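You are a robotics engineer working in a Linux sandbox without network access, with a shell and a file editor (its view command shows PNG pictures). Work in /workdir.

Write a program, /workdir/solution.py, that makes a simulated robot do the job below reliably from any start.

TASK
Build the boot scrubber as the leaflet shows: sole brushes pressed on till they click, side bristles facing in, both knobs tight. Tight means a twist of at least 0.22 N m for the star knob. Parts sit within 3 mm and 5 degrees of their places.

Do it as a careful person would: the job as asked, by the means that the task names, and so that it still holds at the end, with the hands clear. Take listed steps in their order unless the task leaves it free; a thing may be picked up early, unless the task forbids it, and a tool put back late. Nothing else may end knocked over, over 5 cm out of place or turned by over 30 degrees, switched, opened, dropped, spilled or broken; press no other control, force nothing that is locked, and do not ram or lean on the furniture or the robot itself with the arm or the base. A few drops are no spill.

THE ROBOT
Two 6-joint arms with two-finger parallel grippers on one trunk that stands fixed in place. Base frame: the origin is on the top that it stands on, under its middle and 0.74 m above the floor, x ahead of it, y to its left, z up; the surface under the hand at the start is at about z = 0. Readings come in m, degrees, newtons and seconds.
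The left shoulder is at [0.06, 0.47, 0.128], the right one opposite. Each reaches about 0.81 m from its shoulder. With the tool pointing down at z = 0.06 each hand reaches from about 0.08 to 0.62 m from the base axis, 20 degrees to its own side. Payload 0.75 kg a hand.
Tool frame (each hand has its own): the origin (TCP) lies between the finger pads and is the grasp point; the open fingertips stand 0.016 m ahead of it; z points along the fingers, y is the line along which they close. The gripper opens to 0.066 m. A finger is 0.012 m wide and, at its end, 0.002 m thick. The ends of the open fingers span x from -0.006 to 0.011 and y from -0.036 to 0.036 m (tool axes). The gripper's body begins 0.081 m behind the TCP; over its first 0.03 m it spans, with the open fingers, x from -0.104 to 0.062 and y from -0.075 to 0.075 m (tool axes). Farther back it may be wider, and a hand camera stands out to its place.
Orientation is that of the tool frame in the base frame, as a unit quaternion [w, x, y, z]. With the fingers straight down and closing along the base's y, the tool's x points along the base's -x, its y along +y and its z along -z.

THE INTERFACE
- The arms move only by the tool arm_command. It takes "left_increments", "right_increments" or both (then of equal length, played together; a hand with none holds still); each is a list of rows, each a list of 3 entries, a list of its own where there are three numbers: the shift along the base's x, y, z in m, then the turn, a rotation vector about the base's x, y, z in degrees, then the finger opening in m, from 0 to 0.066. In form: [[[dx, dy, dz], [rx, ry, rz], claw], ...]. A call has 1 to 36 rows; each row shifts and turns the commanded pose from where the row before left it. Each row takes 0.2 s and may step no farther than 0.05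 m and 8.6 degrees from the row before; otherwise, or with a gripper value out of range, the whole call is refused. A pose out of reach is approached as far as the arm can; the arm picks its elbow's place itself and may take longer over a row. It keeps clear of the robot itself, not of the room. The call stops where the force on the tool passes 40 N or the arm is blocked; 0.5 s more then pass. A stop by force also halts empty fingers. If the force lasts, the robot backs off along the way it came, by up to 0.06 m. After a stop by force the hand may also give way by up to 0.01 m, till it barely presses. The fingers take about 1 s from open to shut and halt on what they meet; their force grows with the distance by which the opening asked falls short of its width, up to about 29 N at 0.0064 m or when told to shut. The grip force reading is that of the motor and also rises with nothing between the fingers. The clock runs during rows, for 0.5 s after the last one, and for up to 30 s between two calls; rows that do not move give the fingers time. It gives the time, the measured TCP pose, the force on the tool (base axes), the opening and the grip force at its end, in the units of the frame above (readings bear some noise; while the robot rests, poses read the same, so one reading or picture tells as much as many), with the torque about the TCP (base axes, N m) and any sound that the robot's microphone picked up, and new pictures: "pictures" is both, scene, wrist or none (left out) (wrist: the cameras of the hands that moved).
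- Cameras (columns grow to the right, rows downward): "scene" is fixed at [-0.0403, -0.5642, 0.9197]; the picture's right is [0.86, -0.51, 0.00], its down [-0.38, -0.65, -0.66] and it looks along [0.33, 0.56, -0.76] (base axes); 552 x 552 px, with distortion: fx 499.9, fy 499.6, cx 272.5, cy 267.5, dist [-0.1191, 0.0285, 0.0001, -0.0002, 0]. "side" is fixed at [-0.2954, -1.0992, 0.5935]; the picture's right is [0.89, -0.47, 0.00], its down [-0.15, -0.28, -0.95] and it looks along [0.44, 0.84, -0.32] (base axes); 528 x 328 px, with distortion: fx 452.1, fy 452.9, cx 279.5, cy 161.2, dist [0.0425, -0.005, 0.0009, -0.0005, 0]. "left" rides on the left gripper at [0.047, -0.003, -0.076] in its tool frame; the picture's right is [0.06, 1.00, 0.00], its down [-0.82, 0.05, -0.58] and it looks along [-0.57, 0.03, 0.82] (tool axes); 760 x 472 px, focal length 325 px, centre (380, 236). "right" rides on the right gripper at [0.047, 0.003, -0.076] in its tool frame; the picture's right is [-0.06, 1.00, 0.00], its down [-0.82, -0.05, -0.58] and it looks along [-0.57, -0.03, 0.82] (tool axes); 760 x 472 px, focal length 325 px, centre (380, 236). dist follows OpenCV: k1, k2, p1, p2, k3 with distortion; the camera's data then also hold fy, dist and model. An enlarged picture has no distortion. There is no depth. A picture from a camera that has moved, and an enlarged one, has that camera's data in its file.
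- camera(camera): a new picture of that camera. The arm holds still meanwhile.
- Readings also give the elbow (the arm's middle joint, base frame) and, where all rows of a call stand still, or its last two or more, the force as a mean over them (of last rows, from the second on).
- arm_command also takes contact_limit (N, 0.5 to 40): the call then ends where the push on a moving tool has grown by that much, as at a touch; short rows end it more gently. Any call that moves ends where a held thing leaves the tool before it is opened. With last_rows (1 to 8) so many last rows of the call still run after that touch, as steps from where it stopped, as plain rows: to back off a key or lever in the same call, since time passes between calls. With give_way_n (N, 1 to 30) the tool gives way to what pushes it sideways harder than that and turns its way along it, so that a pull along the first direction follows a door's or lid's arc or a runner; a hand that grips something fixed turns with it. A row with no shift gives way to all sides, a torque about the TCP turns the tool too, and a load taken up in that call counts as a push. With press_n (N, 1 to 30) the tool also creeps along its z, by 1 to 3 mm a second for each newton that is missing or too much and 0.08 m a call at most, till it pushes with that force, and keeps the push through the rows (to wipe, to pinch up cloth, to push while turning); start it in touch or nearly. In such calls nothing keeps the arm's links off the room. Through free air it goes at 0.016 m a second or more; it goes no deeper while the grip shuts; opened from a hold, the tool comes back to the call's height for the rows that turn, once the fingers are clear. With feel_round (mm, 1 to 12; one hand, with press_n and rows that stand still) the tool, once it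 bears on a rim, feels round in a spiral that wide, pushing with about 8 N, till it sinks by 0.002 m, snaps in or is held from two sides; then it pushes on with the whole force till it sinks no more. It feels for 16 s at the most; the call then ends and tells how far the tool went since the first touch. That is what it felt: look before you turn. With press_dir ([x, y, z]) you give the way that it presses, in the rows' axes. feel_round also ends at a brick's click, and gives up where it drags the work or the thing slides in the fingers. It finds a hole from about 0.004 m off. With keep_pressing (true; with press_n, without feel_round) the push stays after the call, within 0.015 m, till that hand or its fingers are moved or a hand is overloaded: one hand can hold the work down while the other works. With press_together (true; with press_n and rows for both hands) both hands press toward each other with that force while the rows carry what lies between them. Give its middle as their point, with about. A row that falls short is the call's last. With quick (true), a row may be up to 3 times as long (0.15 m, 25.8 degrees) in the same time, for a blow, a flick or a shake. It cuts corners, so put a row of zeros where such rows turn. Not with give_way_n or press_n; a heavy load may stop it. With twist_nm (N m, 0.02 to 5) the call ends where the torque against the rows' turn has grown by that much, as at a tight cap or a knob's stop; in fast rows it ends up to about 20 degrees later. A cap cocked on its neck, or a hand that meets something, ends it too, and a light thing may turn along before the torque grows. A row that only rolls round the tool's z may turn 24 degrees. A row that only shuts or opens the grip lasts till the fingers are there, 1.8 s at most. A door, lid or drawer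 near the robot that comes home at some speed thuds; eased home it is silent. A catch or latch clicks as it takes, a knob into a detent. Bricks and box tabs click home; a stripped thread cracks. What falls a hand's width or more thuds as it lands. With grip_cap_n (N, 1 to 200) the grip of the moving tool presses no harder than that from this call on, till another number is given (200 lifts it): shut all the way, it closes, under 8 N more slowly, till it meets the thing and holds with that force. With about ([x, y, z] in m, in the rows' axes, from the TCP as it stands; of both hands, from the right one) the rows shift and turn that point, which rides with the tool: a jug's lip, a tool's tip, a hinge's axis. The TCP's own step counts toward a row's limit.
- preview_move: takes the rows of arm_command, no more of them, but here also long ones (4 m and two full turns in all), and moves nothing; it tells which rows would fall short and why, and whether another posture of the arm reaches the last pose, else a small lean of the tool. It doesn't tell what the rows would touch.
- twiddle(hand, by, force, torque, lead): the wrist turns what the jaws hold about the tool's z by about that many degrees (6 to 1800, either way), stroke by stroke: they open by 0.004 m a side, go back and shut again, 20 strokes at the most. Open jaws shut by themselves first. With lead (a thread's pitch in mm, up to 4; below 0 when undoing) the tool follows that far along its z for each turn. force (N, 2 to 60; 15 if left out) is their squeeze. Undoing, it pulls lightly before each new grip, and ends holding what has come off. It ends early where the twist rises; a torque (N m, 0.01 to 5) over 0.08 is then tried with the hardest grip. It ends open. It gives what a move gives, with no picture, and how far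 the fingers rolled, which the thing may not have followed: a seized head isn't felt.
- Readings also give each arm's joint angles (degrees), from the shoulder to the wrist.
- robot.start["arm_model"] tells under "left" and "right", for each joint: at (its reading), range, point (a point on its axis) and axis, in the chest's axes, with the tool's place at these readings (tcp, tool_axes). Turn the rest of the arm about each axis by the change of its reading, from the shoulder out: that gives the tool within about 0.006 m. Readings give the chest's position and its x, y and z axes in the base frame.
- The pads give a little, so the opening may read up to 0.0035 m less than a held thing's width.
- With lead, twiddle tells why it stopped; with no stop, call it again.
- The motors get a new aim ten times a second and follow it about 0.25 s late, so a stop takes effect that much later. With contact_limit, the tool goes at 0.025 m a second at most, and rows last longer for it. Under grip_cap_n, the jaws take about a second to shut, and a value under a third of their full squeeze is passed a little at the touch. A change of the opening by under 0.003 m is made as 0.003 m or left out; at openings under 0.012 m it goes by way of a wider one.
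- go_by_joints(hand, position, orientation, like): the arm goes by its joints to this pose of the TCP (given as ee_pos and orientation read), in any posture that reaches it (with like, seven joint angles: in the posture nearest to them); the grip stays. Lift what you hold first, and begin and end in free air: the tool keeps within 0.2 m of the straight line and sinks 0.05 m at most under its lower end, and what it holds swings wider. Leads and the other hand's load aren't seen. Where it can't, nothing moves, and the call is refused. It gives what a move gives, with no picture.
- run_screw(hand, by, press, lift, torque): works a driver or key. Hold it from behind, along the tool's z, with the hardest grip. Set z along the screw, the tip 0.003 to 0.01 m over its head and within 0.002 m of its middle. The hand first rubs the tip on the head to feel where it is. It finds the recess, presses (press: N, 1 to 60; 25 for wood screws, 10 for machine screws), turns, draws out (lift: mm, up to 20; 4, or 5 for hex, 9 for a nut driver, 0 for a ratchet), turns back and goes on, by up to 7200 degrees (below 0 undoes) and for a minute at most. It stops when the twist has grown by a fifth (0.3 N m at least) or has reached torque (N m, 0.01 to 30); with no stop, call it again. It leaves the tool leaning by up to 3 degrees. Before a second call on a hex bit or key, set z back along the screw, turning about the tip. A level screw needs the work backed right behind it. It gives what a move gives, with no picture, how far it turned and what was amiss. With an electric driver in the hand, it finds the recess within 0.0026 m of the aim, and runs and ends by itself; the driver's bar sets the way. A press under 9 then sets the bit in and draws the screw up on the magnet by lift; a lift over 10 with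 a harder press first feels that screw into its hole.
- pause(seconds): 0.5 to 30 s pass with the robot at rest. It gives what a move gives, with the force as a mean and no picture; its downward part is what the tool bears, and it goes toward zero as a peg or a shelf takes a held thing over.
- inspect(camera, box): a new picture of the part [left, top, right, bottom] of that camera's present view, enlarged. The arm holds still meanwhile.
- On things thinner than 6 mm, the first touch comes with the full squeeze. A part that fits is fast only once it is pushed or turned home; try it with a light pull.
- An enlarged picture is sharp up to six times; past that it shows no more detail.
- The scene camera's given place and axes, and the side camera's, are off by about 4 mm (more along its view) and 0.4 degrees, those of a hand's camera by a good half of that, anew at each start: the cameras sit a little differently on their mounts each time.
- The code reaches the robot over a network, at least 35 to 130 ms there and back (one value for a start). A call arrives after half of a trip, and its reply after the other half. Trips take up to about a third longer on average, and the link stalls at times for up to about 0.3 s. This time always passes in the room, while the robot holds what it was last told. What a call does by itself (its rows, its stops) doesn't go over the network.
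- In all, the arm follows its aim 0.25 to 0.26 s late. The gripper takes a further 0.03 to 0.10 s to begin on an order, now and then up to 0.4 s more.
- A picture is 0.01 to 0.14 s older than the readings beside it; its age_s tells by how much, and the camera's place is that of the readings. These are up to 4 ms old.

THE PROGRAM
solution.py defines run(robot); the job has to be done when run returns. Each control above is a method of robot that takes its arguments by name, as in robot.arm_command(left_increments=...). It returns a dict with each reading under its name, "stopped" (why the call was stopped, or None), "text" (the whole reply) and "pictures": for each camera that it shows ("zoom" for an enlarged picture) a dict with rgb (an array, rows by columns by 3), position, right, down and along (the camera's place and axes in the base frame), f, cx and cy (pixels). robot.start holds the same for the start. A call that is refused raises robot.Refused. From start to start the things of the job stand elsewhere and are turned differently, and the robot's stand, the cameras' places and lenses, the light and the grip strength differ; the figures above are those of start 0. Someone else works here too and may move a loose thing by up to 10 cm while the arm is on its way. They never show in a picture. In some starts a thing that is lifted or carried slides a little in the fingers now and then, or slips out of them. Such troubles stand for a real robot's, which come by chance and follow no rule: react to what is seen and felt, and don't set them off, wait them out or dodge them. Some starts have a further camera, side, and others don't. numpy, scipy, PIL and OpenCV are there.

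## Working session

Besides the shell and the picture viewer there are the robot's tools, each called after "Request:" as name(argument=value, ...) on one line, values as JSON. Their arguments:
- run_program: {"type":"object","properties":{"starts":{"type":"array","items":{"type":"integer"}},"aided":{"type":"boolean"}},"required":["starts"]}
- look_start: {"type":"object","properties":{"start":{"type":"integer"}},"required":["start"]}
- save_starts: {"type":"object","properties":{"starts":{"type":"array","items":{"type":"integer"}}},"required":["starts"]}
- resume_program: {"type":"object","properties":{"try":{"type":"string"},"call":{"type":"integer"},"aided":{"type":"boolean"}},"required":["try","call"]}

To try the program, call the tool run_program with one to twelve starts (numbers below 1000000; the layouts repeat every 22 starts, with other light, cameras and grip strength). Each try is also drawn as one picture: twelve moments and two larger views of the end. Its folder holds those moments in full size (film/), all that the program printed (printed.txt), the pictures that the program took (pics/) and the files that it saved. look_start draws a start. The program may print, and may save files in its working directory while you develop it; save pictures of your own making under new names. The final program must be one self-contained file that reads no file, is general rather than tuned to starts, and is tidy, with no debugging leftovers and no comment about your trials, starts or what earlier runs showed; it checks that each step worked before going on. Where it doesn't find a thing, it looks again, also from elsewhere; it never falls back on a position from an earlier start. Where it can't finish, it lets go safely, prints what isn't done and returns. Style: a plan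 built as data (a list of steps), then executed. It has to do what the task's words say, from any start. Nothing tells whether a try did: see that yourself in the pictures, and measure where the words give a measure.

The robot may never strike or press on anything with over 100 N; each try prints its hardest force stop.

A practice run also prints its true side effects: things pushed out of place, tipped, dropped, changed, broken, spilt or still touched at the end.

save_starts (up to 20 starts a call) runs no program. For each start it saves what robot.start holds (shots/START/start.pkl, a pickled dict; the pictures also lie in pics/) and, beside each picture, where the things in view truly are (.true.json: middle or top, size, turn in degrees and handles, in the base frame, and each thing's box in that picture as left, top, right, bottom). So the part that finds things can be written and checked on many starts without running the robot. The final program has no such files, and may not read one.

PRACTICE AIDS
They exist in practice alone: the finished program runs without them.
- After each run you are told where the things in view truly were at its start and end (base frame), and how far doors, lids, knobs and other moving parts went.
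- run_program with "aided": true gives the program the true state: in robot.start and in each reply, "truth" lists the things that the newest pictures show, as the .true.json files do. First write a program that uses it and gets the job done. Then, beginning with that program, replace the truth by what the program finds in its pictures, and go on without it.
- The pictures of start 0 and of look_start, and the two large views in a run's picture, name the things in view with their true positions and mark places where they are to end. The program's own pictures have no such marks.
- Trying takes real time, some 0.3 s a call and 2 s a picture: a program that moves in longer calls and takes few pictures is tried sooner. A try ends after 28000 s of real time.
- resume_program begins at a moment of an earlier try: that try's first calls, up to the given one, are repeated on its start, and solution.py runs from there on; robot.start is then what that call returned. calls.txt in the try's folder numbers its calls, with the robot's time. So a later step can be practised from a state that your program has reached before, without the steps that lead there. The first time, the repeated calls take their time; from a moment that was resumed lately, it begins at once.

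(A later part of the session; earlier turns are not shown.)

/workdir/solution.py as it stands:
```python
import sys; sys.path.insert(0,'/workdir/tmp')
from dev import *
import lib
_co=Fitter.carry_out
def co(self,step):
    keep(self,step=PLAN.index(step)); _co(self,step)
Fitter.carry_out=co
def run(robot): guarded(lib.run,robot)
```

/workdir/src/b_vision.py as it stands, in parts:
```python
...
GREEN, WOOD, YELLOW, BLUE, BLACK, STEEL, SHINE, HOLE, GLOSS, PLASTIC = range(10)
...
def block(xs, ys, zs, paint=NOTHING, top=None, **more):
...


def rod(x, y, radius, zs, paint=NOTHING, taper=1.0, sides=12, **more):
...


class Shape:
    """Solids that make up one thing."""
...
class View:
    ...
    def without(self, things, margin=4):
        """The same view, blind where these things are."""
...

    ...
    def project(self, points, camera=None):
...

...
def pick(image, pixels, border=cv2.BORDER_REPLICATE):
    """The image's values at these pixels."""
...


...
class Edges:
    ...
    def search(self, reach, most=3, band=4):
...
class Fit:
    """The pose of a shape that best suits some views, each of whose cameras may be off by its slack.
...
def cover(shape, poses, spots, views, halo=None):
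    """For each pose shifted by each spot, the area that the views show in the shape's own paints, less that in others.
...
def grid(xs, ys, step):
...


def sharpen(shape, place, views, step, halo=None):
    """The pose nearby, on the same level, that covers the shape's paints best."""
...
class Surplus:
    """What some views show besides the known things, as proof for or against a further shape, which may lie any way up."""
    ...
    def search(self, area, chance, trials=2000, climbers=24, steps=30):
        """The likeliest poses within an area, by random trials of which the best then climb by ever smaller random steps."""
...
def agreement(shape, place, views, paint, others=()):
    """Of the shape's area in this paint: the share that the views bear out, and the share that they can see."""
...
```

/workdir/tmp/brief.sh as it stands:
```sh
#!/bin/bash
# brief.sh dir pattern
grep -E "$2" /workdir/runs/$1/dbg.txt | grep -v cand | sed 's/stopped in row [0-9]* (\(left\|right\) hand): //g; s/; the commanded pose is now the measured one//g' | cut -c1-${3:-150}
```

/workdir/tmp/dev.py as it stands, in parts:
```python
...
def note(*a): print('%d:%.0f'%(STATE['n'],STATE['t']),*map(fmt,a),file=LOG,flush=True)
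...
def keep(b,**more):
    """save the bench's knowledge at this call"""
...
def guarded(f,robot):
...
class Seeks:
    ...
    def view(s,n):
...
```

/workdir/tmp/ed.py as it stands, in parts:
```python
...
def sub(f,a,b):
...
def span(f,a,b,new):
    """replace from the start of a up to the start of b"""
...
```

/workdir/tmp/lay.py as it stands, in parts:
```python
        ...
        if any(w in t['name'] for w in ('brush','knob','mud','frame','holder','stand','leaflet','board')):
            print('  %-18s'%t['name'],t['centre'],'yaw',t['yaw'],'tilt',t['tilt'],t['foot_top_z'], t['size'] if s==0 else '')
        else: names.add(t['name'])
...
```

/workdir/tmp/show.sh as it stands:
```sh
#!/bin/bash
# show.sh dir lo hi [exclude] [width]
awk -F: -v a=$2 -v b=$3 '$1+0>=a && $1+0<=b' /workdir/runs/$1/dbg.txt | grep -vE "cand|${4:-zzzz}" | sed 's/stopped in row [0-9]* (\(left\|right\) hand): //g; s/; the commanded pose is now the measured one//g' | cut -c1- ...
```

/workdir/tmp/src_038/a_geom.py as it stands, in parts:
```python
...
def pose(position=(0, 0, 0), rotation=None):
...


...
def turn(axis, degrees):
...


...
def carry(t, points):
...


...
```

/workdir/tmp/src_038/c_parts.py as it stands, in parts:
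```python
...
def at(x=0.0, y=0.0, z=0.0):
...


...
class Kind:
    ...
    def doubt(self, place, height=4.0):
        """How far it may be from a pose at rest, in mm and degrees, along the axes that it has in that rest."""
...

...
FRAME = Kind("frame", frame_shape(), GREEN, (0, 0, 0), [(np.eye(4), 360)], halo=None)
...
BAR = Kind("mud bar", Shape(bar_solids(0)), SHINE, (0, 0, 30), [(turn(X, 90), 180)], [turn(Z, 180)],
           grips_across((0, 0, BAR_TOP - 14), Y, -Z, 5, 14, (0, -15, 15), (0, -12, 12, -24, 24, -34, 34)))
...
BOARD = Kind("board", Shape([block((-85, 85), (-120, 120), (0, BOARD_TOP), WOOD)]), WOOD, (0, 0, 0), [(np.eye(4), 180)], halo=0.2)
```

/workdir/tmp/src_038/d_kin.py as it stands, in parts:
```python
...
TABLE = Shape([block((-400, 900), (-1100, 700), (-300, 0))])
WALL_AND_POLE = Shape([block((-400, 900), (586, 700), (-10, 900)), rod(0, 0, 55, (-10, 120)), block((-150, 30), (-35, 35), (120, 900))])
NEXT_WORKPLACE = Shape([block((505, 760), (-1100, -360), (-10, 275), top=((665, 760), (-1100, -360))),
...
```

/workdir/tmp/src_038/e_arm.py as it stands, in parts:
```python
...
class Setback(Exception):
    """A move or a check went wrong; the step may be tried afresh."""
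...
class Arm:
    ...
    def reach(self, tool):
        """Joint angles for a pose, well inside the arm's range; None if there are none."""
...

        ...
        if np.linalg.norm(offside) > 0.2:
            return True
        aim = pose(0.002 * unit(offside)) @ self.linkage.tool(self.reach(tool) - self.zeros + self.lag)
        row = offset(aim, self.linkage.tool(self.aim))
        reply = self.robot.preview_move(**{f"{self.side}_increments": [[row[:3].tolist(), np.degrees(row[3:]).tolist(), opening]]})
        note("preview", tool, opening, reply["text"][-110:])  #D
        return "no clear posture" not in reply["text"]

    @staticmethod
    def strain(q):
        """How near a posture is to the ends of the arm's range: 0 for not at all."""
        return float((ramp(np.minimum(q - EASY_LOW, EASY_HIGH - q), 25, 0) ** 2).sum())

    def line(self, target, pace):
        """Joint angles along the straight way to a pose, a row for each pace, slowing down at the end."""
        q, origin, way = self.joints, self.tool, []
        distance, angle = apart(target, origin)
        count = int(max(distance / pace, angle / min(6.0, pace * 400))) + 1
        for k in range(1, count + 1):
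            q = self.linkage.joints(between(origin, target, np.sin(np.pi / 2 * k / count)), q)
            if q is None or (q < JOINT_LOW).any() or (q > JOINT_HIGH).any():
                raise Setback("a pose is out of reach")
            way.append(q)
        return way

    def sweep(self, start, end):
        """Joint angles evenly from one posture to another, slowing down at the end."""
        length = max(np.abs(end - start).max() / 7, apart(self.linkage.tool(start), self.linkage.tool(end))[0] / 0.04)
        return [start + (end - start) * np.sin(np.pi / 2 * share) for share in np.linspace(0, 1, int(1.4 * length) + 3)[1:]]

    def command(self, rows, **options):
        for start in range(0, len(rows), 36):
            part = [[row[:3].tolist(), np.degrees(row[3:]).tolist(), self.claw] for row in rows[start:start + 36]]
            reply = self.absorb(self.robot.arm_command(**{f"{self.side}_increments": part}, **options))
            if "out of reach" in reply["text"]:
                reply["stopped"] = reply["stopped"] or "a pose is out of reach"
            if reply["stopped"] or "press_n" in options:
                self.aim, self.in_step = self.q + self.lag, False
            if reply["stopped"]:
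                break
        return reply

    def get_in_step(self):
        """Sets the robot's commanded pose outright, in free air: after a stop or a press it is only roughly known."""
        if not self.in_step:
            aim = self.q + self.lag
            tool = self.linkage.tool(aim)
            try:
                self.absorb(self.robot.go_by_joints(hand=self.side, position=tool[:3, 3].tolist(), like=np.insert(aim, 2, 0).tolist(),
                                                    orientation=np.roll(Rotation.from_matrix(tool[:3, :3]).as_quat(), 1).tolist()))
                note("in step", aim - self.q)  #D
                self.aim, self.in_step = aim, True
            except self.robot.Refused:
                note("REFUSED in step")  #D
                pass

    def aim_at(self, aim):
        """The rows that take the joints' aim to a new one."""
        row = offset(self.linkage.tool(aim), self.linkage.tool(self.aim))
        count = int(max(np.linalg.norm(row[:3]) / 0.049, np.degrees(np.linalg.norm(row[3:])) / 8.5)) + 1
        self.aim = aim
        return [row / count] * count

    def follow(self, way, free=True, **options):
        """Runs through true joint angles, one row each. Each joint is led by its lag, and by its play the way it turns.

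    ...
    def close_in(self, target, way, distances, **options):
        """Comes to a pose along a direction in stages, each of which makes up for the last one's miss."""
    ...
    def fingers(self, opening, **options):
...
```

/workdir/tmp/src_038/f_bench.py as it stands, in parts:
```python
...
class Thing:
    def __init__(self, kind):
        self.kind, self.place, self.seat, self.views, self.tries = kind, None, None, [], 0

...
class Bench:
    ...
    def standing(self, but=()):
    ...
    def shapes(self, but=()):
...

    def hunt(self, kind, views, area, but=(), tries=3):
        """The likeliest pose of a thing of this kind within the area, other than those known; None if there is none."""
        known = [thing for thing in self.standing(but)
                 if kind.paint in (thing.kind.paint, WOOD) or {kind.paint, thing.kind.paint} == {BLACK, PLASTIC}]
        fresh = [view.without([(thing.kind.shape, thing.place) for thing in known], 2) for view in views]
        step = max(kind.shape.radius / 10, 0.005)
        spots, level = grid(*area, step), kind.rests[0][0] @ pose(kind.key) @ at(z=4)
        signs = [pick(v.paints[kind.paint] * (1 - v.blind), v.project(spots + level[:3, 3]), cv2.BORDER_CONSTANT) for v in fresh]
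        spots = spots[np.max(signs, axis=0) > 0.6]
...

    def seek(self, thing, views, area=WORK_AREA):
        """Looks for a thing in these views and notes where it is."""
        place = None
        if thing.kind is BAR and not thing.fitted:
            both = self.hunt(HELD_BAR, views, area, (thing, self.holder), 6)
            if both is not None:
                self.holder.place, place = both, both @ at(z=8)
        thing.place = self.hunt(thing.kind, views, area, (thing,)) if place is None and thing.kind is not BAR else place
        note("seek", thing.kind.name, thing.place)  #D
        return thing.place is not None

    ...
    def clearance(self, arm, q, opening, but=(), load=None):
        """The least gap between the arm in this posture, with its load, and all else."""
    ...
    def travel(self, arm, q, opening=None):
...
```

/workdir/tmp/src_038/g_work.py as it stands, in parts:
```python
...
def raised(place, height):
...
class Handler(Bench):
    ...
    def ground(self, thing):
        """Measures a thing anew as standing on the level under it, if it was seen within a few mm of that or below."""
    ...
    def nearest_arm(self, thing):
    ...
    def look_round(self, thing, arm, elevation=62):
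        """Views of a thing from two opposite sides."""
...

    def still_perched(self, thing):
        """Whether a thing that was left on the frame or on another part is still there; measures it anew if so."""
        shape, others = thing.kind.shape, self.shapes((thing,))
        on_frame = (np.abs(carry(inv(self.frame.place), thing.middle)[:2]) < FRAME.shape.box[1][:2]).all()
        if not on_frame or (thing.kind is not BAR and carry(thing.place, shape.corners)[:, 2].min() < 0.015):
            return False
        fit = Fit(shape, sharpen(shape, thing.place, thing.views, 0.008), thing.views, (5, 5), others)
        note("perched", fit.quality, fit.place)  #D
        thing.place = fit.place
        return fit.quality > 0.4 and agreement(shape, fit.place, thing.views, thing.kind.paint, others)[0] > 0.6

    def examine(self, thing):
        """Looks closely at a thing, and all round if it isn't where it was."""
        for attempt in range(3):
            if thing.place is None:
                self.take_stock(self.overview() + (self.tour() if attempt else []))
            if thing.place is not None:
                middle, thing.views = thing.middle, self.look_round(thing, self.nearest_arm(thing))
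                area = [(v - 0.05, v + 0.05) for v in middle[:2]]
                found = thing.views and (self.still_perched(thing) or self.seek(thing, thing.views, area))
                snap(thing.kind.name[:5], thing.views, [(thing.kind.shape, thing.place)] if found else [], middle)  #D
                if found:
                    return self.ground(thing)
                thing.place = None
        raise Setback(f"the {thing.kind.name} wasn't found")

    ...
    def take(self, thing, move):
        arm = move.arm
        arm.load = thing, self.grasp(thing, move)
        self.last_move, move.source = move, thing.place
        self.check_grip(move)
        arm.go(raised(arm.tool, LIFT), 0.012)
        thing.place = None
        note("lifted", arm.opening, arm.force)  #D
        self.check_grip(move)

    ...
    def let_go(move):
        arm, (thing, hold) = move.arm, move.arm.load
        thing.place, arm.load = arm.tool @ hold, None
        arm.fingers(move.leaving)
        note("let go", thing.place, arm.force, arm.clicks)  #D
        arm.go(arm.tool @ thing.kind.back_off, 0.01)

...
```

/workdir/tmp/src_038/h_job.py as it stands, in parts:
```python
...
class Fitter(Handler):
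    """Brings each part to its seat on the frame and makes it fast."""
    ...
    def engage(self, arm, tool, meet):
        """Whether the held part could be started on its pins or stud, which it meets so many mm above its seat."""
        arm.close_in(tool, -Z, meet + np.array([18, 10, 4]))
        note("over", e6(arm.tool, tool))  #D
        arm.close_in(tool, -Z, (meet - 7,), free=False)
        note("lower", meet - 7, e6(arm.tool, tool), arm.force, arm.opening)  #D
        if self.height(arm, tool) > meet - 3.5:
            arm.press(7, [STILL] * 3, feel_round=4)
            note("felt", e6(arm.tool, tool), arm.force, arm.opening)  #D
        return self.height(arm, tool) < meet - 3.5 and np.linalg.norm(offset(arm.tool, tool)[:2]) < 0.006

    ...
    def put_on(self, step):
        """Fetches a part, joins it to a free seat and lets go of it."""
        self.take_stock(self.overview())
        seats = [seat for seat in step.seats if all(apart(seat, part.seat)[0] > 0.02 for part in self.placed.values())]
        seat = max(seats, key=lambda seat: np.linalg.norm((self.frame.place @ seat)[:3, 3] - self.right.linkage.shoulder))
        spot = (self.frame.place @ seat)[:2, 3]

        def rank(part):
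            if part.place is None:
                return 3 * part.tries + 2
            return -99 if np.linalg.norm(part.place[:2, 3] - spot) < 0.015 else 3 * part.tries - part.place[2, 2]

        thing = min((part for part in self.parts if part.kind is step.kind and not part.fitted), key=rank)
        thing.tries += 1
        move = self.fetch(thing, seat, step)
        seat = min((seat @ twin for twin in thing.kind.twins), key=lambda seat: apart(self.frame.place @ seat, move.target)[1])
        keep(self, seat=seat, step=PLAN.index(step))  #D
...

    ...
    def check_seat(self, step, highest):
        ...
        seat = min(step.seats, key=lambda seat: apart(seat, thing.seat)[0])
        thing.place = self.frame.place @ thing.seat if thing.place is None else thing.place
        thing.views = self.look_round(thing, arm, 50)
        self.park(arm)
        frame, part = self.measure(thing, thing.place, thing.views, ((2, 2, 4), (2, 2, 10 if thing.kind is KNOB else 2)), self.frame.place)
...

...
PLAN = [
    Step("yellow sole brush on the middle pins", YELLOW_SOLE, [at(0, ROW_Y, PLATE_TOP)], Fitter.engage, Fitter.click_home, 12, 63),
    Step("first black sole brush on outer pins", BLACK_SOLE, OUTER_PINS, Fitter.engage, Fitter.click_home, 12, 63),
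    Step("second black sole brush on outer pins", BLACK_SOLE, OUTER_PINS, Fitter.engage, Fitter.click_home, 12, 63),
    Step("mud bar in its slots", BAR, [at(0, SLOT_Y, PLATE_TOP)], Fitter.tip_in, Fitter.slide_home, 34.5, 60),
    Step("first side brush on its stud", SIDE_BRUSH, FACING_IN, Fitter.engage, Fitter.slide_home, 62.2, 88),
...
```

View /workdir/tmp/v.png

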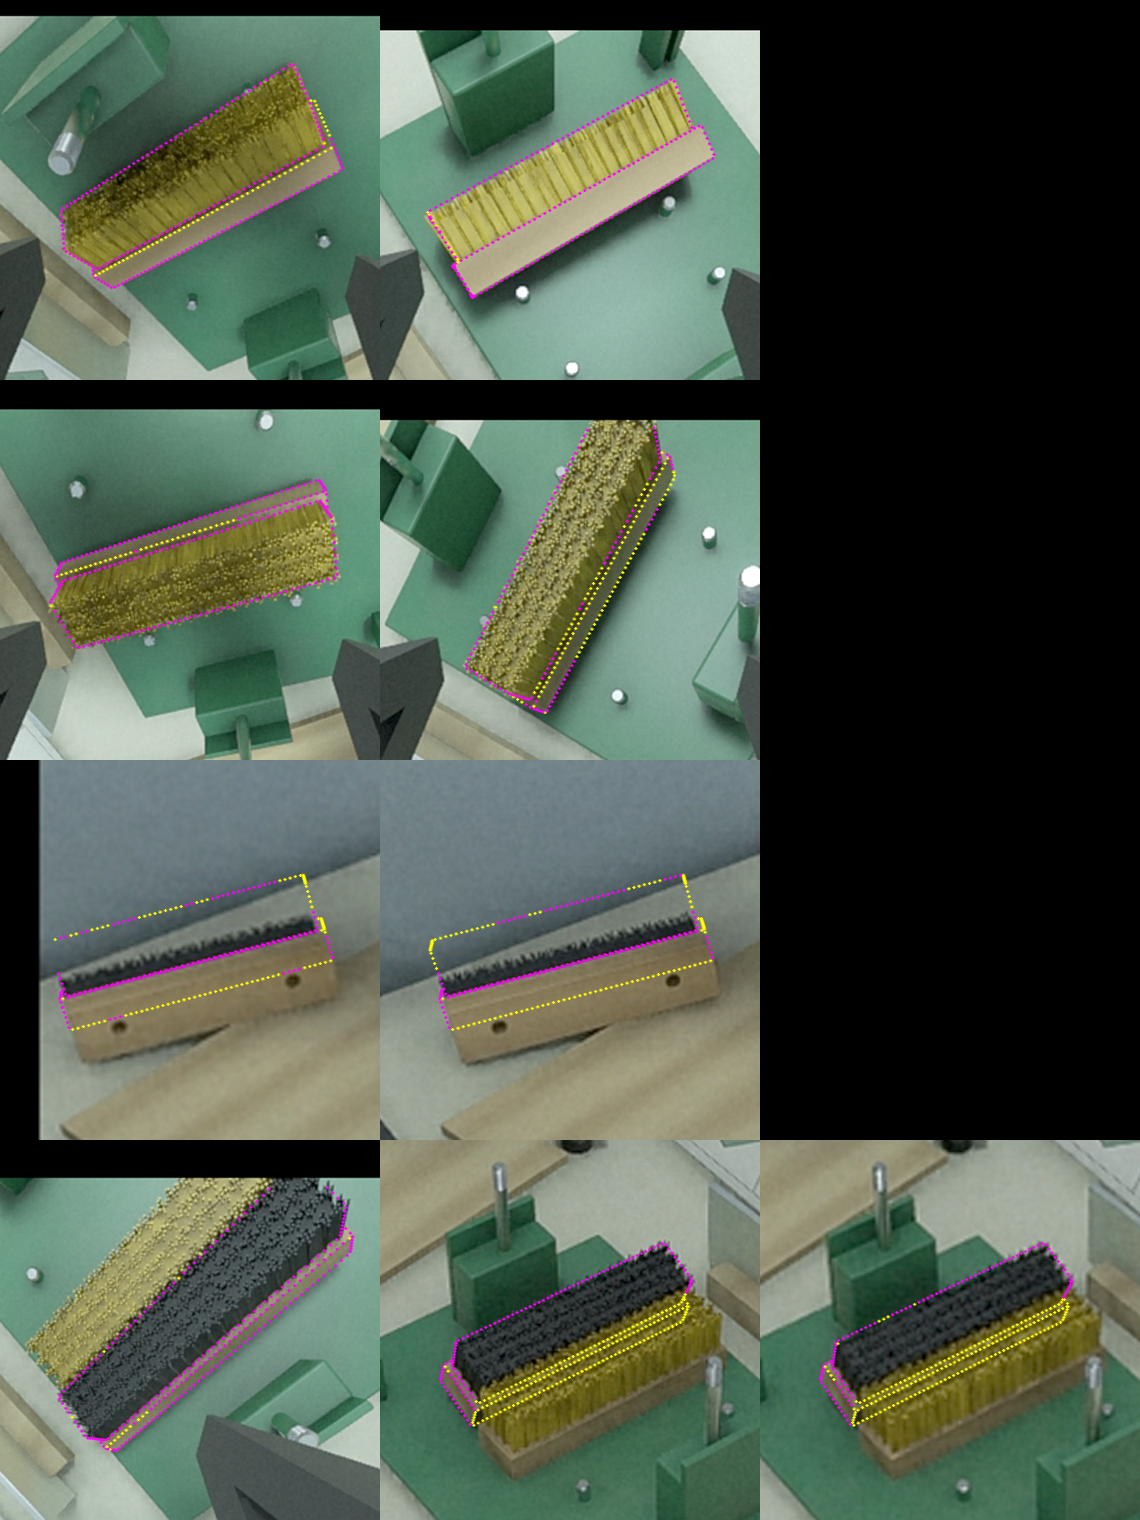

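```bash
cd /workdir; python - <<'E'
import sys; sys.path.insert(0,'tmp')
from ed import *
sub(K,"WALL_AND_POLE = Shape([block((-400, 900), (586, 700), (-10, 900)), rod(0, 0, 55, (-10, 120)), block((-150, 30), (-35, 35), (120, 900))])",
"""WALL_AND_POLE = Shape([block((-400, 900), (586, 700), (-10, 900), BLACK), rod(0, 0, 55, (-10, 120), BLACK),
                       block((-150, 30), (-35, 35), (120, 900), BLACK)])""")
span(B,"    def hunt(self, kind","    def seek(self",'''    @staticmethod
    def resting_fits(kind, views, fresh, others, area, tries):
        """Fits of a thing lying as it does by itself, each with how far it is from doing so, in mm and degrees."""
        step = max(kind.shape.radius / 10, 0.005)
        spots, level = grid(*area, step), kind.rests[0][0] @ pose(kind.key) @ at(z=4)
        signs = [pick(v.paints[kind.paint] * (1 - v.blind), v.project(spots + level[:3, 3]), cv2.BORDER_CONSTANT) for v in fresh]
        spots = spots[np.max(signs, axis=0) > 0.6]
        for rest, period in kind.rests if len(spots) else ():
            poses = [turn(Z, yaw) @ at(z=4 if kind.fitting else 0) @ rest for yaw in range(0, period, 12)]
            scores = cover(kind.shape, poses, spots, fresh, kind.halo)
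            for _ in range(tries):
                k, i = np.unravel_index(scores.argmax(), scores.shape)
                if scores[k, i] <= 0:
                    break
                guess = sharpen(kind.shape, pose(spots[i]) @ poses[k], fresh, step, kind.halo)
                reaches = (25, 10, 5, 2.5) if kind is BOARD else (10, 5, 2.5, 1.2)
                fit = Fit(kind.shape, guess, views, kind.doubt(guess), others, reaches, guess @ inv(rest))
                afloat = max(0, abs(carry(fit.place, kind.shape.corners)[:, 2].min() / MM - 4) - 7)
                yield fit, afloat + max(0, np.degrees(np.arccos(min(1, fit.place[2, :3] @ rest[2, :3]))) - 7)
                alike = np.abs((np.arange(len(poses)) - k) * 12 % period - period / 2) > period / 2 - 40
                scores[np.ix_(alike, np.linalg.norm(spots - spots[i], axis=1) < 0.04)] = 0

    def tumbled_fits(self, kind, views, others, area):
        """Fits of a thing lying any way up, and perhaps on other things."""
        for guess in Surplus(kind.shape, kind.paint, views, others + self.room[:2]).search(area, self.chance):
            fit = Fit(kind.shape, guess, views, (6, 6), others, (6, 3, 1.5))
            fit = Fit(kind.shape, fit.place, views, (6, 6), others)
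            if fit.quality > 0.55 and carry(fit.place, kind.shape.corners)[:, 2].min() > -0.008:
                yield fit, 3

    def hunt(self, kind, views, area, but=(), tries=3):
        """The likeliest pose of a thing of this kind within the area, other than those known; None if there is none."""
        known = [thing for thing in self.standing(but)
                 if kind.paint in (thing.kind.paint, WOOD) or {kind.paint, thing.kind.paint} == {BLACK, PLASTIC}]
        fresh = [view.without([(thing.kind.shape, thing.place) for thing in known], 2) for view in views]
        others, found = self.shapes(but), []
        fits = list(self.resting_fits(kind, views, fresh, others, area, tries))
        if self.setbacks and kind.fitting:
            fits += self.tumbled_fits(kind, views, others, area)
        for fit, afloat in fits:
            share, seen = agreement(kind.shape, fit.place, fresh, kind.paint, others)
            hole, hole_seen = agreement(kind.shape, fit.place, fresh, HOLE, others)
            shown = cover(kind.shape, [fit.place], np.zeros((1, 3)), fresh)[0, 0] / kind.shape.radius ** 2 / max(seen, 1)
            merit = 2.5 * fit.quality + share + min(seen, 1) + shown / 2 + (hole - 0.5) * min(hole_seen, 1) / 2 - afloat / 15
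            note("  cand", kind.name, fit.place, fit.quality, share, seen, shown, hole, hole_seen, afloat, merit)  #D
            if fit.quality > 0.35 and share > 0.65 and seen > 0.4:
                found.append((merit, fit.place))
        return max(found, key=lambda f: f[0])[1] if found else None

''')
sub(J,'''        thing.place = self.frame.place @ thing.seat if thing.place is None else thing.place
''','''        thing.place = self.frame.place @ thing.seat if thing.place is None else thing.place
        thing.place = raised(thing.place, max(0, (self.frame.place @ seat)[2, 3] - thing.place[2, 3]))
''')
sub(J,'''        spot = (self.frame.place @ seat)[:2, 3]
''','')
sub(J,"return -99 if np.linalg.norm(part.place[:2, 3] - spot) < 0.015 else 3 * part.tries - part.place[2, 2]","return -99 if self.on_frame(part) else 3 * part.tries - part.place[2, 2]")
span(W,"    def still_perched(self","        fit = Fit(shape, sharpen",'''    def on_frame(self, thing):
        return (np.abs(carry(inv(self.frame.place), thing.middle)[:2]) < FRAME.shape.box[1][:2]).all()

    def still_perched(self, thing):
        """Whether a thing that was left on the frame or on another part is still there; measures it anew if so."""
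        shape, others = thing.kind.shape, self.shapes((thing,))
        if not self.on_frame(thing) or (thing.kind is not BAR and carry(thing.place, shape.corners)[:, 2].min() < 0.015):
            return False
''')
sub(W,"found = thing.views and (self.still_perched(thing) or self.seek(thing, thing.views, area))",
"found = thing.views and (thing.laid and self.still_perched(thing) or self.seek(thing, thing.views, area))")
sub(W,"                middle, thing.views = thing.middle, self.look_round(thing, self.nearest_arm(thing))\n","                middle, thing.views = thing.middle, self.look_round(thing, self.nearest_arm(thing))\n")
sub(W,"        thing.place, arm.load = arm.tool @ hold, None\n","        thing.place, thing.laid, arm.load = arm.tool @ hold, True, None\n")
sub(W,"        self.last_move, move.source = move, thing.place\n","        self.last_move, move.source, thing.laid = move, thing.place, False\n")
sub(W,"""                    return self.ground(thing)
                thing.place = None
""","""                    return self.ground(thing)
                thing.place, thing.laid = None, False
""")
sub(B,"self.kind, self.place, self.seat, self.views, self.tries = kind, None, None, [], 0","self.kind, self.place, self.seat, self.views, self.tries, self.laid = kind, None, None, [], 0, False")
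sub(J,'''        arm.close_in(tool, -Z, meet + np.array([18, 10, 4]))
        note("over"''','''        arm.close_in(tool, -Z, meet + np.array([18, 10, 4]), contact_limit=20)
        note("over"''')
E
cat > tmp/stub_drop.py <<'E'
import sys; sys.path.insert(0,'/workdir/tmp')
from dev import *
import lib
WHICH=[0,1,2,3,4,5,6,7]; SHARE=1.0
_co=Fitter.carry_out
def co(self,step):
    keep(self,step=PLAN.index(step)); _co(self,step)
Fitter.carry_out=co
R=np.random.default_rng(int(time.time()*1e3)%100000+os.getpid())
done=set(); _join=Fitter.join
def tell(self,kind):
    r=self.robot.camera(camera='scene')
    for t in r.get('truth',[]):
        if kind.name in t['name']: note('TRUE',t['name'],np.array(t['centre'])*1e3,t.get('yaw'),t.get('tilt'),t.get('foot_top_z'))
def join(self,move,seat,step):
    k=PLAN.index(step)
    if k in done or k not in WHICH or R.random()>SHARE:
        done.add(k); return _join(self,move,seat,step)
    done.add(k); arm,(thing,hold)=move.arm,move.arm.load
    for _ in range(200):
        far=R.random()<.5
        p=pose(np.r_[R.normal(0,.05 if far else .004,2),step.rise*MM+R.uniform(.0,.08)])@self.frame.place@seat@turn(Z,R.normal(0,20 if far else 1))@turn(Y,R.normal(0,5))@turn(X,R.normal(0,5))
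        q=arm.reach(p@inv(hold))
        if q is not None and self.clearance(arm,q,arm.opening,load=arm.load)>.015: break
    self.travel(arm,q); note('DROP',thing.kind.name,p); arm.fingers(min(.066,arm.opening+.012)); self.dropped=thing.kind
    raise Setback('test drop')
Fitter.join=join
_rec=Fitter.recover
def rec(self):
    _rec(self)
    if getattr(self,'dropped',None): kind=self.dropped; self.dropped=None; tell(self,kind)
Fitter.recover=rec
def run(robot): guarded(lib.run,robot)
E
cp tmp/stub_drop.py solution.py; grep -n "in_step\|def command" src/e_arm.py | head
```

```text
31:        self.sightings, self.load, self.in_step = [], None, False
103:    def command(self, rows, **options):
110:                self.aim, self.in_step = self.q + self.lag, False
115:    def get_in_step(self):
117:        if not self.in_step:
124:                self.aim, self.in_step = aim, True
149:        if free and self.in_step:
```

```bash
cd /workdir; sed -i 's/^WHICH=.*/START=int(os.getcwd().split("start")[-1].split("\/")[0]); WHICH=[3] if START==87 else [0,1,2,4,5,6,7]; SHARE=1.0/' tmp/stub_drop.py; cp tmp/stub_drop.py solution.py; python tmp/t58.py 038_start63 2>&1 | tail -3
```

```text
038_start63 done 21
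```

Request:
run_program(starts=[71,79,80,81,87], aided=true)

```text
start 71: the program ran to its end; ended at 2451 s after 1209 calls; force stops 0; side effects: none; picture: runs/039_start71/film.png
truly, at the start (base frame, m): scrubber frame middle [0.28, 0.112, 0.061], turned -89.0 degrees; mud bar middle [0.478, 0.145, 0.038], turned -93.0 degrees; blue side brush middle [0.266, -0.102, 0.033], turned -100.0 degrees; blue side brush middle [0.251, -0.189, 0.033], turned -100.0 degrees; black sole brush middle [0.29, 0.355, 0.031], turned -90.0 degrees; yellow sole brush middle [0.29, 0.291, 0.031], turned -90.0 degrees; black sole brush middle [0.276, 0.447, 0.024], turned 103.0 degrees; star knob middle [0.404, 0.413, 0.023], turned 113.0 degrees; star knob middle [0.499, 0.492, 0.015], turned -62.0 degrees; sole brush board middle [0.33, 0.355, 0.004], turned -90.0 degrees; yellow glove cap middle [0.4, -0.385, 0.036], turned -90.0 degrees; blower unit middle [0.316, -0.6, 0.043], turned -90.0 degrees; blue filter cover middle [0.26, -0.348, 0.022], turned -90.0 degrees; orange boot nozzle middle [0.383, -0.311, 0.048], turned -90.0 degrees; short tube middle [0.475, -0.385, 0.052], turned -90.0 degrees; long tube middle [0.475, -0.311, 0.082], turned -90.0 degrees
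truly, at the end (base frame, m): scrubber frame middle [0.274, 0.119, 0.061], turned -88.0 degrees; mud bar middle [0.186, 0.118, 0.038], turned 92.0 degrees; blue side brush middle [0.421, -0.087, 0.025], turned 179.0 degrees; blue side brush middle [0.3, 0.181, 0.08], turned 89.0 degrees; black sole brush middle [0.293, 0.07, 0.031], turned 92.0 degrees; yellow sole brush middle [0.292, 0.12, 0.031], turned 92.0 degrees; black sole brush middle [0.29, 0.17, 0.031], turned -89.0 degrees; star knob middle [0.426, 0.418, 0.024], turned 95.0 degrees; star knob middle [0.499, 0.492, 0.015], turned -62.0 degrees; sole brush board middle [0.331, 0.354, 0.004], turned -90.0 degrees; air filter middle [0.26, -0.892, 0.019], turned 0.0 degrees; handle board middle [0.26, -1.08, 0.074], turned 0.0 degrees; long green panel middle [0.26, -1.12, 0.029], turned 0.0 degrees; orange boot nozzle middle [0.383, -0.889, 0.048], turned -90.0 degrees; filter board middle [0.36, -0.852, 0.012], turned -90.0 degrees; long green panel middle [0.26, -1.16, 0.029], turned 0.0 degrees
Setback: test drop
Setback: the left arm was stopped: stopped in row 6 (left hand): the held thing left the tool; the commanded pose is now the measured one
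Setback: the left arm was stopped: stopped in row 7 (left hand): the held thing left the tool; the commanded pose is now the measured one
Done: yellow sole brush on the middle pins
Setback: the left arm was stopped: stopped in row 6 (left hand): the held thing left the tool; the commanded pose is now the measured one
Done: first black sole brush on outer pins
Setback: test drop
Setback: the black sole brush wouldn't go on
Setback: the black sole brush wouldn't go on
Setback: the black sole brush wouldn't go on
Setback: the part isn't held as it should be
Done: second black sole brush on outer pins
Done: mud bar in its slots
Setback: test drop
Setback: the side brush wouldn't go on
Setback: there is no way to get hold of the side brush
Setback: the side brush wasn't found
Setback: there is no way to get hold of the side brush
Setback: there is no way to get hold of the side brush
Setback: there is no way to get hold of the side brush
Setback: there is no way to get hold of the side brush
Not done: first side brush on its stud
Not done: second side brush on its stud
Not done: first star knob tight
Not done: second star knob tight

start 79: the program ran to its end; ended at 596 s after 261 calls; force stops 0; side effects: none; picture: runs/039_start79/film.png
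truly, at the start (base frame, m): scrubber frame middle [0.241, 0.103, 0.061], turned -178.0 degrees; mud bar middle [0.441, 0.121, 0.038], turned -87.0 degrees; blue side brush middle [0.345, -0.088, 0.033], turned -88.0 degrees; blue side brush middle [0.319, -0.196, 0.033], turned -90.0 degrees; black sole brush middle [0.351, 0.328, 0.025], turned 81.0 degrees; yellow sole brush middle [0.272, 0.264, 0.031], turned -89.0 degrees; black sole brush middle [0.28, 0.487, 0.017], turned -63.0 degrees; star knob middle [0.512, 0.342, 0.015], turned 9.0 degrees; star knob middle [0.397, 0.406, 0.023], turned -7.0 degrees; yellow glove cap middle [0.4, -0.385, 0.036], turned -90.0 degrees; blower unit middle [0.316, -0.6, 0.043], turned -90.0 degrees; blue filter cover middle [0.26, -0.348, 0.022], turned -90.0 degrees; orange boot nozzle middle [0.383, -0.311, 0.048], turned -90.0 degrees; short tube middle [0.475, -0.385, 0.052], turned -90.0 degrees; long tube middle [0.475, -0.311, 0.082], turned -90.0 degrees; sole brush board middle [0.311, 0.328, 0.004], turned -89.0 degrees
truly, at the end (base frame, m): scrubber frame middle [0.241, 0.103, 0.061], turned -178.0 degrees; mud bar middle [0.441, 0.121, 0.038], turned -87.0 degrees; blue side brush middle [0.345, -0.088, 0.033], turned -88.0 degrees; blue side brush middle [0.319, -0.196, 0.033], turned -90.0 degrees; black sole brush middle [0.351, 0.328, 0.025], turned 81.0 degrees; yellow sole brush middle [0.241, 0.085, 0.031], turned -178.0 degrees; black sole brush middle [0.303, 0.088, 0.035], turned -178.0 degrees; star knob middle [0.512, 0.342, 0.015], turned 9.0 degrees; star knob middle [0.397, 0.406, 0.023], turned -7.0 degrees; sole brush board middle [0.311, 0.328, 0.004], turned -89.0 degrees; air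 filter middle [0.26, -0.892, 0.019], turned 0.0 degrees; handle board middle [0.26, -1.08, 0.074], turned 0.0 degrees; long green panel middle [0.26, -1.12, 0.029], turned 0.0 degrees; orange boot nozzle middle [0.383, -0.889, 0.048], turned -90.0 degrees; bar holder middle [0.441, 0.121, 0.011], turned -87.0 degrees; filter board middle [0.36, -0.852, 0.012], turned -90.0 degrees
Setback: test drop
Done: yellow sole brush on the middle pins
Setback: test drop
Setback: there is no way to get hold of the black sole brush
Setback: there is no way to get hold of the black sole brush
Setback: there is no way to get hold of the black sole brush
Setback: there is no way to get hold of the black sole brush
Setback: there is no way to get hold of the black sole brush
Setback: there is no way to get hold of the black sole brush
Setback: there is no way to get hold of the black sole brush
Not done: first black sole brush on outer pins
Not done: second black sole brush on outer pins
Not done: mud bar in its slots
Not done: first side brush on its stud
Not done: second side brush on its stud
Not done: first star knob tight
Not done: second star knob tight

start 80: the program ran to its end; ended at 835 s after 337 calls; force stops 0; side effects: none; picture: runs/039_start80/film.png
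truly, at the start (base frame, m): scrubber frame middle [0.324, 0.114, 0.061], turned -90.0 degrees; mud bar middle [0.473, 0.095, 0.038], turned -87.0 degrees; blue side brush middle [0.157, -0.129, 0.033], turned 56.0 degrees; blue side brush middle [0.346, -0.205, 0.032], turned 116.0 degrees; black sole brush middle [0.351, 0.389, 0.025], turned 96.0 degrees; yellow sole brush middle [0.295, 0.312, 0.031], turned -78.0 degrees; black sole brush middle [0.298, 0.484, 0.023], turned 94.0 degrees; star knob middle [0.483, 0.422, 0.015], turned -1.0 degrees; star knob middle [0.471, 0.337, 0.015], turned -58.0 degrees; sole brush board middle [0.322, 0.383, 0.004], turned -78.0 degrees; yellow glove cap middle [0.4, -0.385, 0.036], turned -90.0 degrees; blower unit middle [0.316, -0.6, 0.043], turned -90.0 degrees; blue filter cover middle [0.26, -0.348, 0.022], turned -90.0 degrees; orange boot nozzle middle [0.383, -0.311, 0.048], turned -90.0 degrees; short tube middle [0.475, -0.385, 0.052], turned -90.0 degrees; long tube middle [0.475, -0.311, 0.082], turned -90.0 degrees
truly, at the end (base frame, m): scrubber frame middle [0.324, 0.114, 0.061], turned -90.0 degrees; mud bar middle [0.473, 0.095, 0.038], turned -87.0 degrees; blue side brush middle [0.157, -0.129, 0.033], turned 56.0 degrees; blue side brush middle [0.346, -0.205, 0.032], turned 116.0 degrees; black sole brush middle [0.348, 0.076, 0.04], turned 91.0 degrees; yellow sole brush middle [0.342, 0.114, 0.031], turned -89.0 degrees; black sole brush middle [0.342, 0.164, 0.031], turned -90.0 degrees; star knob middle [0.483, 0.422, 0.015], turned -1.0 degrees; star knob middle [0.471, 0.337, 0.015], turned -58.0 degrees; sole brush board middle [0.321, 0.383, 0.004], turned -78.0 degrees; air filter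 middle [0.26, -0.892, 0.019], turned 0.0 degrees; handle board middle [0.26, -1.08, 0.074], turned 0.0 degrees; long green panel middle [0.26, -1.12, 0.029], turned 0.0 degrees; orange boot nozzle middle [0.383, -0.889, 0.048], turned -90.0 degrees; filter board middle [0.36, -0.852, 0.012], turned -90.0 degrees; long green panel middle [0.26, -1.16, 0.029], turned 0.0 degrees
Setback: test drop
Done: yellow sole brush on the middle pins
Setback: the left arm was stopped: stopped in row 12 (left hand): the held thing left the tool; the commanded pose is now the measured one
Setback: the left arm was stopped: stopped in row 7 (left hand): the held thing left the tool; the commanded pose is now the measured one
Done: first black sole brush on outer pins
Setback: the left arm was stopped: stopped in row 6 (left hand): the held thing left the tool; the commanded pose is now the measured one
Setback: test drop
Setback: there is no way to get hold of the black sole brush
Setback: there is no way to get hold of the black sole brush
Setback: there is no way to get hold of the black sole brush
Setback: there is no way to get hold of the black sole brush
Setback: there is no way to get hold of the black sole brush
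Setback: there is no way to get hold of the black sole brush
Not done: second black sole brush on outer pins
Not done: mud bar in its slots
Not done: first side brush on its stud
Not done: second side brush on its stud
Not done: first star knob tight
Not done: second star knob tight

start 81: the program ran to its end; ended at 3209 s after 1458 calls; force stops 0; side effects: none; picture: runs/039_start81/film.png
truly, at the start (base frame, m): scrubber frame middle [0.269, 0.097, 0.061], turned 0.0 degrees; mud bar middle [0.451, 0.108, 0.038], turned -78.0 degrees; blue side brush middle [0.394, -0.09, 0.033], turned -89.0 degrees; blue side brush middle [0.395, -0.178, 0.033], turned -89.0 degrees; black sole brush middle [0.288, 0.494, 0.017], turned -113.0 degrees; yellow sole brush middle [0.513, 0.424, 0.017], turned -31.0 degrees; black sole brush middle [0.255, 0.389, 0.031], turned -87.0 degrees; star knob middle [0.199, 0.322, 0.023], turned -144.0 degrees; star knob middle [0.49, 0.284, 0.015], turned -69.0 degrees; yellow glove cap middle [0.4, -0.385, 0.036], turned -90.0 degrees; blower unit middle [0.316, -0.6, 0.043], turned -90.0 degrees; blue filter cover middle [0.26, -0.348, 0.022], turned -90.0 degrees; sole brush board middle [0.299, 0.328, 0.004], turned -87.0 degrees; orange boot nozzle middle [0.383, -0.311, 0.048], turned -90.0 degrees; short tube middle [0.475, -0.385, 0.052], turned -90.0 degrees; long tube middle [0.475, -0.311, 0.082], turned -90.0 degrees
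truly, at the end (base frame, m): scrubber frame middle [0.263, 0.108, 0.061], turned 2.0 degrees; mud bar middle [0.266, 0.019, 0.038], turned -178.0 degrees; blue side brush middle [0.178, 0.122, 0.085], turned -177.0 degrees; blue side brush middle [0.346, 0.129, 0.085], turned 3.0 degrees; black sole brush middle [0.212, 0.123, 0.031], turned 2.0 degrees; yellow sole brush middle [0.262, 0.126, 0.031], turned -177.0 degrees; black sole brush middle [0.312, 0.128, 0.031], turned 3.0 degrees; star knob middle [0.288, 0.17, 0.062], turned 44.0 degrees; star knob middle [0.362, 0.13, 0.124], turned -129.0 degrees; sole brush board middle [0.299, 0.328, 0.004], turned -87.0 degrees; air filter middle [0.26, -0.892, 0.019], turned 0.0 degrees; handle board middle [0.26, -1.08, 0.074], turned 0.0 degrees; long green panel middle [0.26, -1.12, 0.029], turned 0.0 degrees; orange boot nozzle middle [0.383, -0.889, 0.048], turned -90.0 degrees; filter board middle [0.36, -0.852, 0.012], turned -90.0 degrees; long green panel middle [0.26, -1.16, 0.029], turned 0.0 degrees
Setback: test drop
Done: yellow sole brush on the middle pins
Setback: test drop
Setback: the black sole brush wouldn't go on
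Setback: the black sole brush wouldn't go on
Setback: the black sole brush has moved
Done: first black sole brush on outer pins
Setback: test drop
Done: second black sole brush on outer pins
Setback: the mud bar wasn't found
Setback: the left arm was stopped: stopped in row 7 (left hand): the held thing left the tool; the commanded pose is now the measured one
Setback: the mud bar wasn't found
Done: mud bar in its slots
Setback: test drop
Done: first side brush on its stud
Setback: test drop
Done: second side brush on its stud
Setback: test drop
Setback: the left arm was stopped: stopped in row 6 (left hand): the held thing left the tool; the commanded pose is now the measured one
Done: first star knob tight
Setback: the star knob wasn't found
Setback: the star knob wasn't found
Setback: the star knob wasn't found
Setback: the star knob wasn't found
Setback: the star knob wasn't found
Setback: the star knob wasn't found
Setback: the star knob wasn't found
Setback: the star knob wasn't found
Not done: second star knob tight

start 87: the program ran to its end; ended at 620 s after 238 calls; force stops 0; side effects: none; picture: runs/039_start87/film.png
truly, at the start (base frame, m): scrubber frame middle [0.246, 0.139, 0.061], turned -175.0 degrees; mud bar middle [0.444, 0.106, 0.038], turned -92.0 degrees; blue side brush middle [0.28, -0.076, 0.033], turned -76.0 degrees; blue side brush middle [0.302, -0.162, 0.033], turned -76.0 degrees; black sole brush middle [0.29, 0.355, 0.031], turned -90.0 degrees; yellow sole brush middle [0.442, 0.487, 0.022], turned 108.0 degrees; black sole brush middle [0.302, 0.517, 0.017], turned 106.0 degrees; star knob middle [0.523, 0.44, 0.015], turned 54.0 degrees; star knob middle [0.488, 0.289, 0.015], turned -147.0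 degrees; yellow glove cap middle [0.4, -0.385, 0.036], turned -90.0 degrees; blower unit middle [0.316, -0.6, 0.043], turned -90.0 degrees; blue filter cover middle [0.26, -0.348, 0.022], turned -90.0 degrees; orange boot nozzle middle [0.383, -0.311, 0.048], turned -90.0 degrees; short tube middle [0.475, -0.385, 0.052], turned -90.0 degrees; long tube middle [0.475, -0.311, 0.082], turned -90.0 degrees; cover board middle [0.36, -0.348, 0.012], turned -90.0 degrees
truly, at the end (base frame, m): scrubber frame middle [0.246, 0.142, 0.061], turned -173.0 degrees; mud bar middle [0.444, 0.106, 0.038], turned -92.0 degrees; blue side brush middle [0.28, -0.076, 0.033], turned -76.0 degrees; blue side brush middle [0.302, -0.162, 0.033], turned -76.0 degrees; black sole brush middle [0.289, 0.131, 0.037], turned -180.0 degrees; yellow sole brush middle [0.248, 0.124, 0.031], turned -173.0 degrees; black sole brush middle [0.302, 0.517, 0.017], turned 106.0 degrees; star knob middle [0.523, 0.44, 0.015], turned 54.0 degrees; star knob middle [0.488, 0.289, 0.015], turned -147.0 degrees; sole brush board middle [0.33, 0.355, 0.004], turned -90.0 degrees; air filter middle [0.26, -0.892, 0.019], turned 0.0 degrees; handle board middle [0.26, -1.08, 0.074], turned 0.0 degrees; long green panel middle [0.26, -1.12, 0.029], turned 0.0 degrees; orange boot nozzle middle [0.383, -0.889, 0.048], turned -90.0 degrees; filter board middle [0.36, -0.852, 0.012], turned -90.0 degrees; long green panel middle [0.26, -1.16, 0.029], turned 0.0 degrees
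Setback: the left arm was stopped: stopped in row 5 (left hand): the held thing left the tool; the commanded pose is now the measured one
Done: yellow sole brush on the middle pins
Setback: the part isn't held as it should be
Setback: there is no way to get hold of the black sole brush
Setback: there is no way to get hold of the black sole brush
Setback: there is no way to get hold of the black sole brush
Setback: there is no way to get hold of the black sole brush
Setback: there is no way to get hold of the black sole brush
Setback: there is no way to get hold of the black sole brush
Setback: there is no way to get hold of the black sole brush
Not done: first black sole brush on outer pins
Not done: second black sole brush on outer pins
Not done: mud bar in its slots
Not done: first side brush on its stud
Not done: second side brush on its stud
Not done: first star knob tight
Not done: second star knob tight
```

```bash
cd /workdir; for s in 71 79 80 81 87; do echo == $s; tmp/brief.sh 039_start$s "DROP|TRUE" 120; done; tmp/show.sh 039_start87 100 175 "in step|route|preview|sight|plan|stage" 150
```

```text
== 71
71:183 DROP yellow sole brush <316.4 137.7 130.8|y-163.9 t2.3>
77:196 TRUE yellow sole brush [313.0 110.0 31.0] -56 70 (0.008 0.055)
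327:627 DROP black sole brush <391.0 150.9 116.4|y-149.7 t5.3>
332:635 TRUE black sole brush [425.0 116.0 17.0] 172 92 (-0.001 0.035)
332:635 TRUE black sole brush [296.0 163.0 31.0] -89 0 (0.008 0.053)
975:1913 DROP side brush <294.2 223.0 206.5|y-0.1 t2.1>
980:1921 TRUE blue side brush [266.0 -106.0 33.0] -101 0 (0.008 0.058)
980:1921 TRUE blue side brush [298.0 186.0 84.0] -82 100 (0.053 0.115)
== 79
70:184 DROP yellow sole brush <211.9 106.1 129.0|y108.0 t2.9>
75:193 TRUE yellow sole brush [236.0 107.0 31.0] -146 72 (0.008 0.054)
186:402 DROP black sole brush <296.5 87.5 143.0|y90.6 t5.1>
191:412 TRUE black sole brush [351.0 328.0 25.0] 81 92 (0.007 0.043)
191:412 TRUE black sole brush [303.0 88.0 35.0] -178 30 (0.007 0.063)
== 80
71:184 DROP yellow sole brush <351.7 112.7 117.0|y178.6 t11.3>
76:192 TRUE yellow sole brush [342.0 114.0 32.0] -90 0 (0.009 0.054)
270:605 DROP black sole brush <353.1 70.3 106.7|y179.4 t9.4>
275:614 TRUE black sole brush [348.0 76.0 40.0] 91 20 (0.013 0.067)
275:614 TRUE black sole brush [342.0 164.0 31.0] -90 0 (0.008 0.053)
== 81
90:232 DROP yellow sole brush <300.7 91.2 136.6|y105.7 t13.2>
95:241 TRUE yellow sole brush [291.0 83.0 31.0] -175 0 (0.008 0.053)
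163:353 DROP black sole brush <330.5 109.6 116.4|y89.7 t6.0>
168:363 TRUE black sole brush [288.0 494.0 17.0] -113 92 (-0.001 0.035)
168:363 TRUE black sole brush [321.0 111.0 42.0] -178 1 (0.019 0.064)
601:1231 DROP black sole brush <225.0 124.3 133.5|y92.0 t0.7>
606:1240 TRUE black sole brush [212.0 122.0 32.0] 3 0 (0.009 0.054)
606:1240 TRUE black sole brush [313.0 127.0 31.0] 3 0 (0.008 0.053)
857:1813 DROP side brush <374.2 134.5 232.5|y-87.6 t11.5>
862:1823 TRUE blue side brush [472.0 363.0 29.0] -33 170 (0 0.058)
862:1823 TRUE blue side brush [394.0 -180.0 33.0] -89 0 (0.008 0.058)
956:2052 DROP side brush <163.9 153.7 186.3|y103.3 t3.7>
961:2060 TRUE blue side brush [37.0 260.0 27.0] 118 90 (0 0.054)
961:2060 TRUE blue side brush [346.0 129.0 85.0] 3 0 (0.06 0.11)
1055:2250 DROP star knob <328.4 172.8 146.2|y77.0 t8.7>
1060:2261 TRUE star knob [288.0 170.0 62.0] 43 112 (0.033 0.09)
1060:2261 TRUE star knob [514.0 291.0 16.0] -128 65 (-0.007 0.038)
== 87
101:234 seek yellow sole brush <489.6 488.8 -0.1|y-178.5 t3.2>
101:234 ground 0 [-1.25 -0.95 0.67 0.97] <489.7 488.8 -0.0|y-178.5 t3.2>
103:239 pre <488.1 489.2 0.4|y-178.3 t3.3> (0.696 0.952 0.649) [-1.56 0.38 0.44 0.01 -0.01 0.25]
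106:244 at grip [-0.23 0.12 -0.83 2.33 -4.72 2.35] [0.50 -0.10 1.70]
107:246 shut 0.0315 0.032 [-1.00 -0.50 4.00] [0.23 0.19 0.22 -0.12 -0.39 0.08]
108:248 lifted 0.0315 [-0.80 -0.30 -3.80]
108:248 KEPT 0 seat step
109:248 frame 0.679 [-0.00 -0.04 -0.00 -0.00 -0.00 0.01]
114:256 measure (0.613 0.591 0.637) [0.90 0.64 0.02 0.16 -0.06 0.06] (0.555 0.853) [-0.63 -0.36 -1.29 1.10 -0.64 0.04]
117:262 over [-0.75 1.00 14.4 -0.05 -0.12 0.06]
118:263 lower 5 [-0.22 -0.13 7.93 -0.22 -0.13 -0.02] [0.30 1.80 5.40] 0.0312
120:267    ! arm_command None heard: snap (heard truth)
120:267 press 16 [0.36 0.63 -2.62 -0.37 -0.46 -0.25] [-0.50 2.40 19.2] 1
121:270 eased [0.35 0.62 -2.53 -0.45 -0.37 -0.41] [3.50 -2.60 0.40] 1
122:271 let go <242.8 123.8 5.4|y94.8 t0.5> [1.30 -1.70 0.40] 1
130:290 measure (0.72 0.891 0.681) [0.81 -2.07 1.63 -0.04 -0.10 -0.10] (0.563 0.859 0.89) [0.98 2.86 0.87 -0.49 -1.01 0.32]
130:290 SEAT yellow sole brush 0.794 [-0.03 -0.06 -0.78 -0.21 -0.71 0.07]
130:290 KEPT 1 step
131:290 frame 0.672 [0.04 0.00 -0.00 -0.00 0.00 -0.00]
137:299 seek black sole brush <284.0 356.1 5.9|y-179.9 t0.4>
137:299 ground 0.00924 [5.36 5.37 6.47 6.48] <283.5 356.0 9.0|y-179.8 t0.4>
139:305 pre <282.4 355.7 9.0|y-179.8 t0.4> (0.832 0.853 0.796) [-1.13 -0.29 0.00 0.08 0.00 0.00]
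142:311 at grip [0.69 -0.56 -0.19 -2.08 0.03 0.59] [0.30 -0.10 1.80]
143:312 shut 0.0312 0.032 [-1.30 -0.10 2.20] [-0.98 -0.25 -0.83 0.12 -0.11 -0.15]
144:314 lifted 0.0312 [-1.10 0.50 -3.60]
144:314 KEPT 1 seat step
145:314 frame 0.667 [-0.01 0.09 -0.00 -0.00 -0.00 -0.00]
150:324 measure (0.601 0.592 0.679) [0.14 0.35 1.25 0.26 -0.07 0.20] (0.657 0.841) [-1.62 0.18 -0.52 -0.63 -1.55 0.19]
153:330 over [0.07 -0.63 15.6 -0.14 -0.19 -0.45]
154:332 lower 5 [0.59 0.12 6.25 -0.22 -0.13 0.05] [1.70 -1.90 3.80] 0.0312
156:336 press 16 [0.72 0.19 0.51 -0.46 -0.21 0.13] [-1.00 1.40 15.4] 1
157:338 press 30 [0.97 -1.12 -3.18 -1.66 -0.96 0.22] [0.40 0.60 28.7] 1
158:341 press 30 [0.87 -1.12 -3.19 -1.74 -1.05 0.22] [-0.80 1.10 30.8] 1
159:343 press 30 [0.87 -1.02 -3.21 -1.90 -1.05 0.22] [-0.30 1.00 28.9] 1
160:346 eased [0.09 -0.31 -3.15 -1.98 -1.29 0.06] [4.30 -4.60 5.20] 1
162:348 frame 0.575 [-0.94 6.90 -0.04 -0.03 -0.05 1.95]
164:350    ! arm_command the held thing left the tool the held thing left the tool (stopped in row 5 (left hand) truth)
164:350 trouble the left arm was stopped: the held thing left the tool
164:350 SETBACK the part isn't held as it should be
168:359 KEPT 1 step
169:359 frame 0.619 [0.98 -3.98 -0.01 0.02 0.02 -0.11]
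171:359 seek black sole brush <286.6 136.9 4.9|y-89.4 t5.2>
175:370 seek black sole brush <285.3 131.0 14.2|y89.9 t8.3>
175:370 ground 0.00791 [6.80 11.1 17.2 21.5] <285.3 131.0 14.2|y89.9 t8.3>
175:370 SETBACK there is no way to get hold of the black sole brush
```

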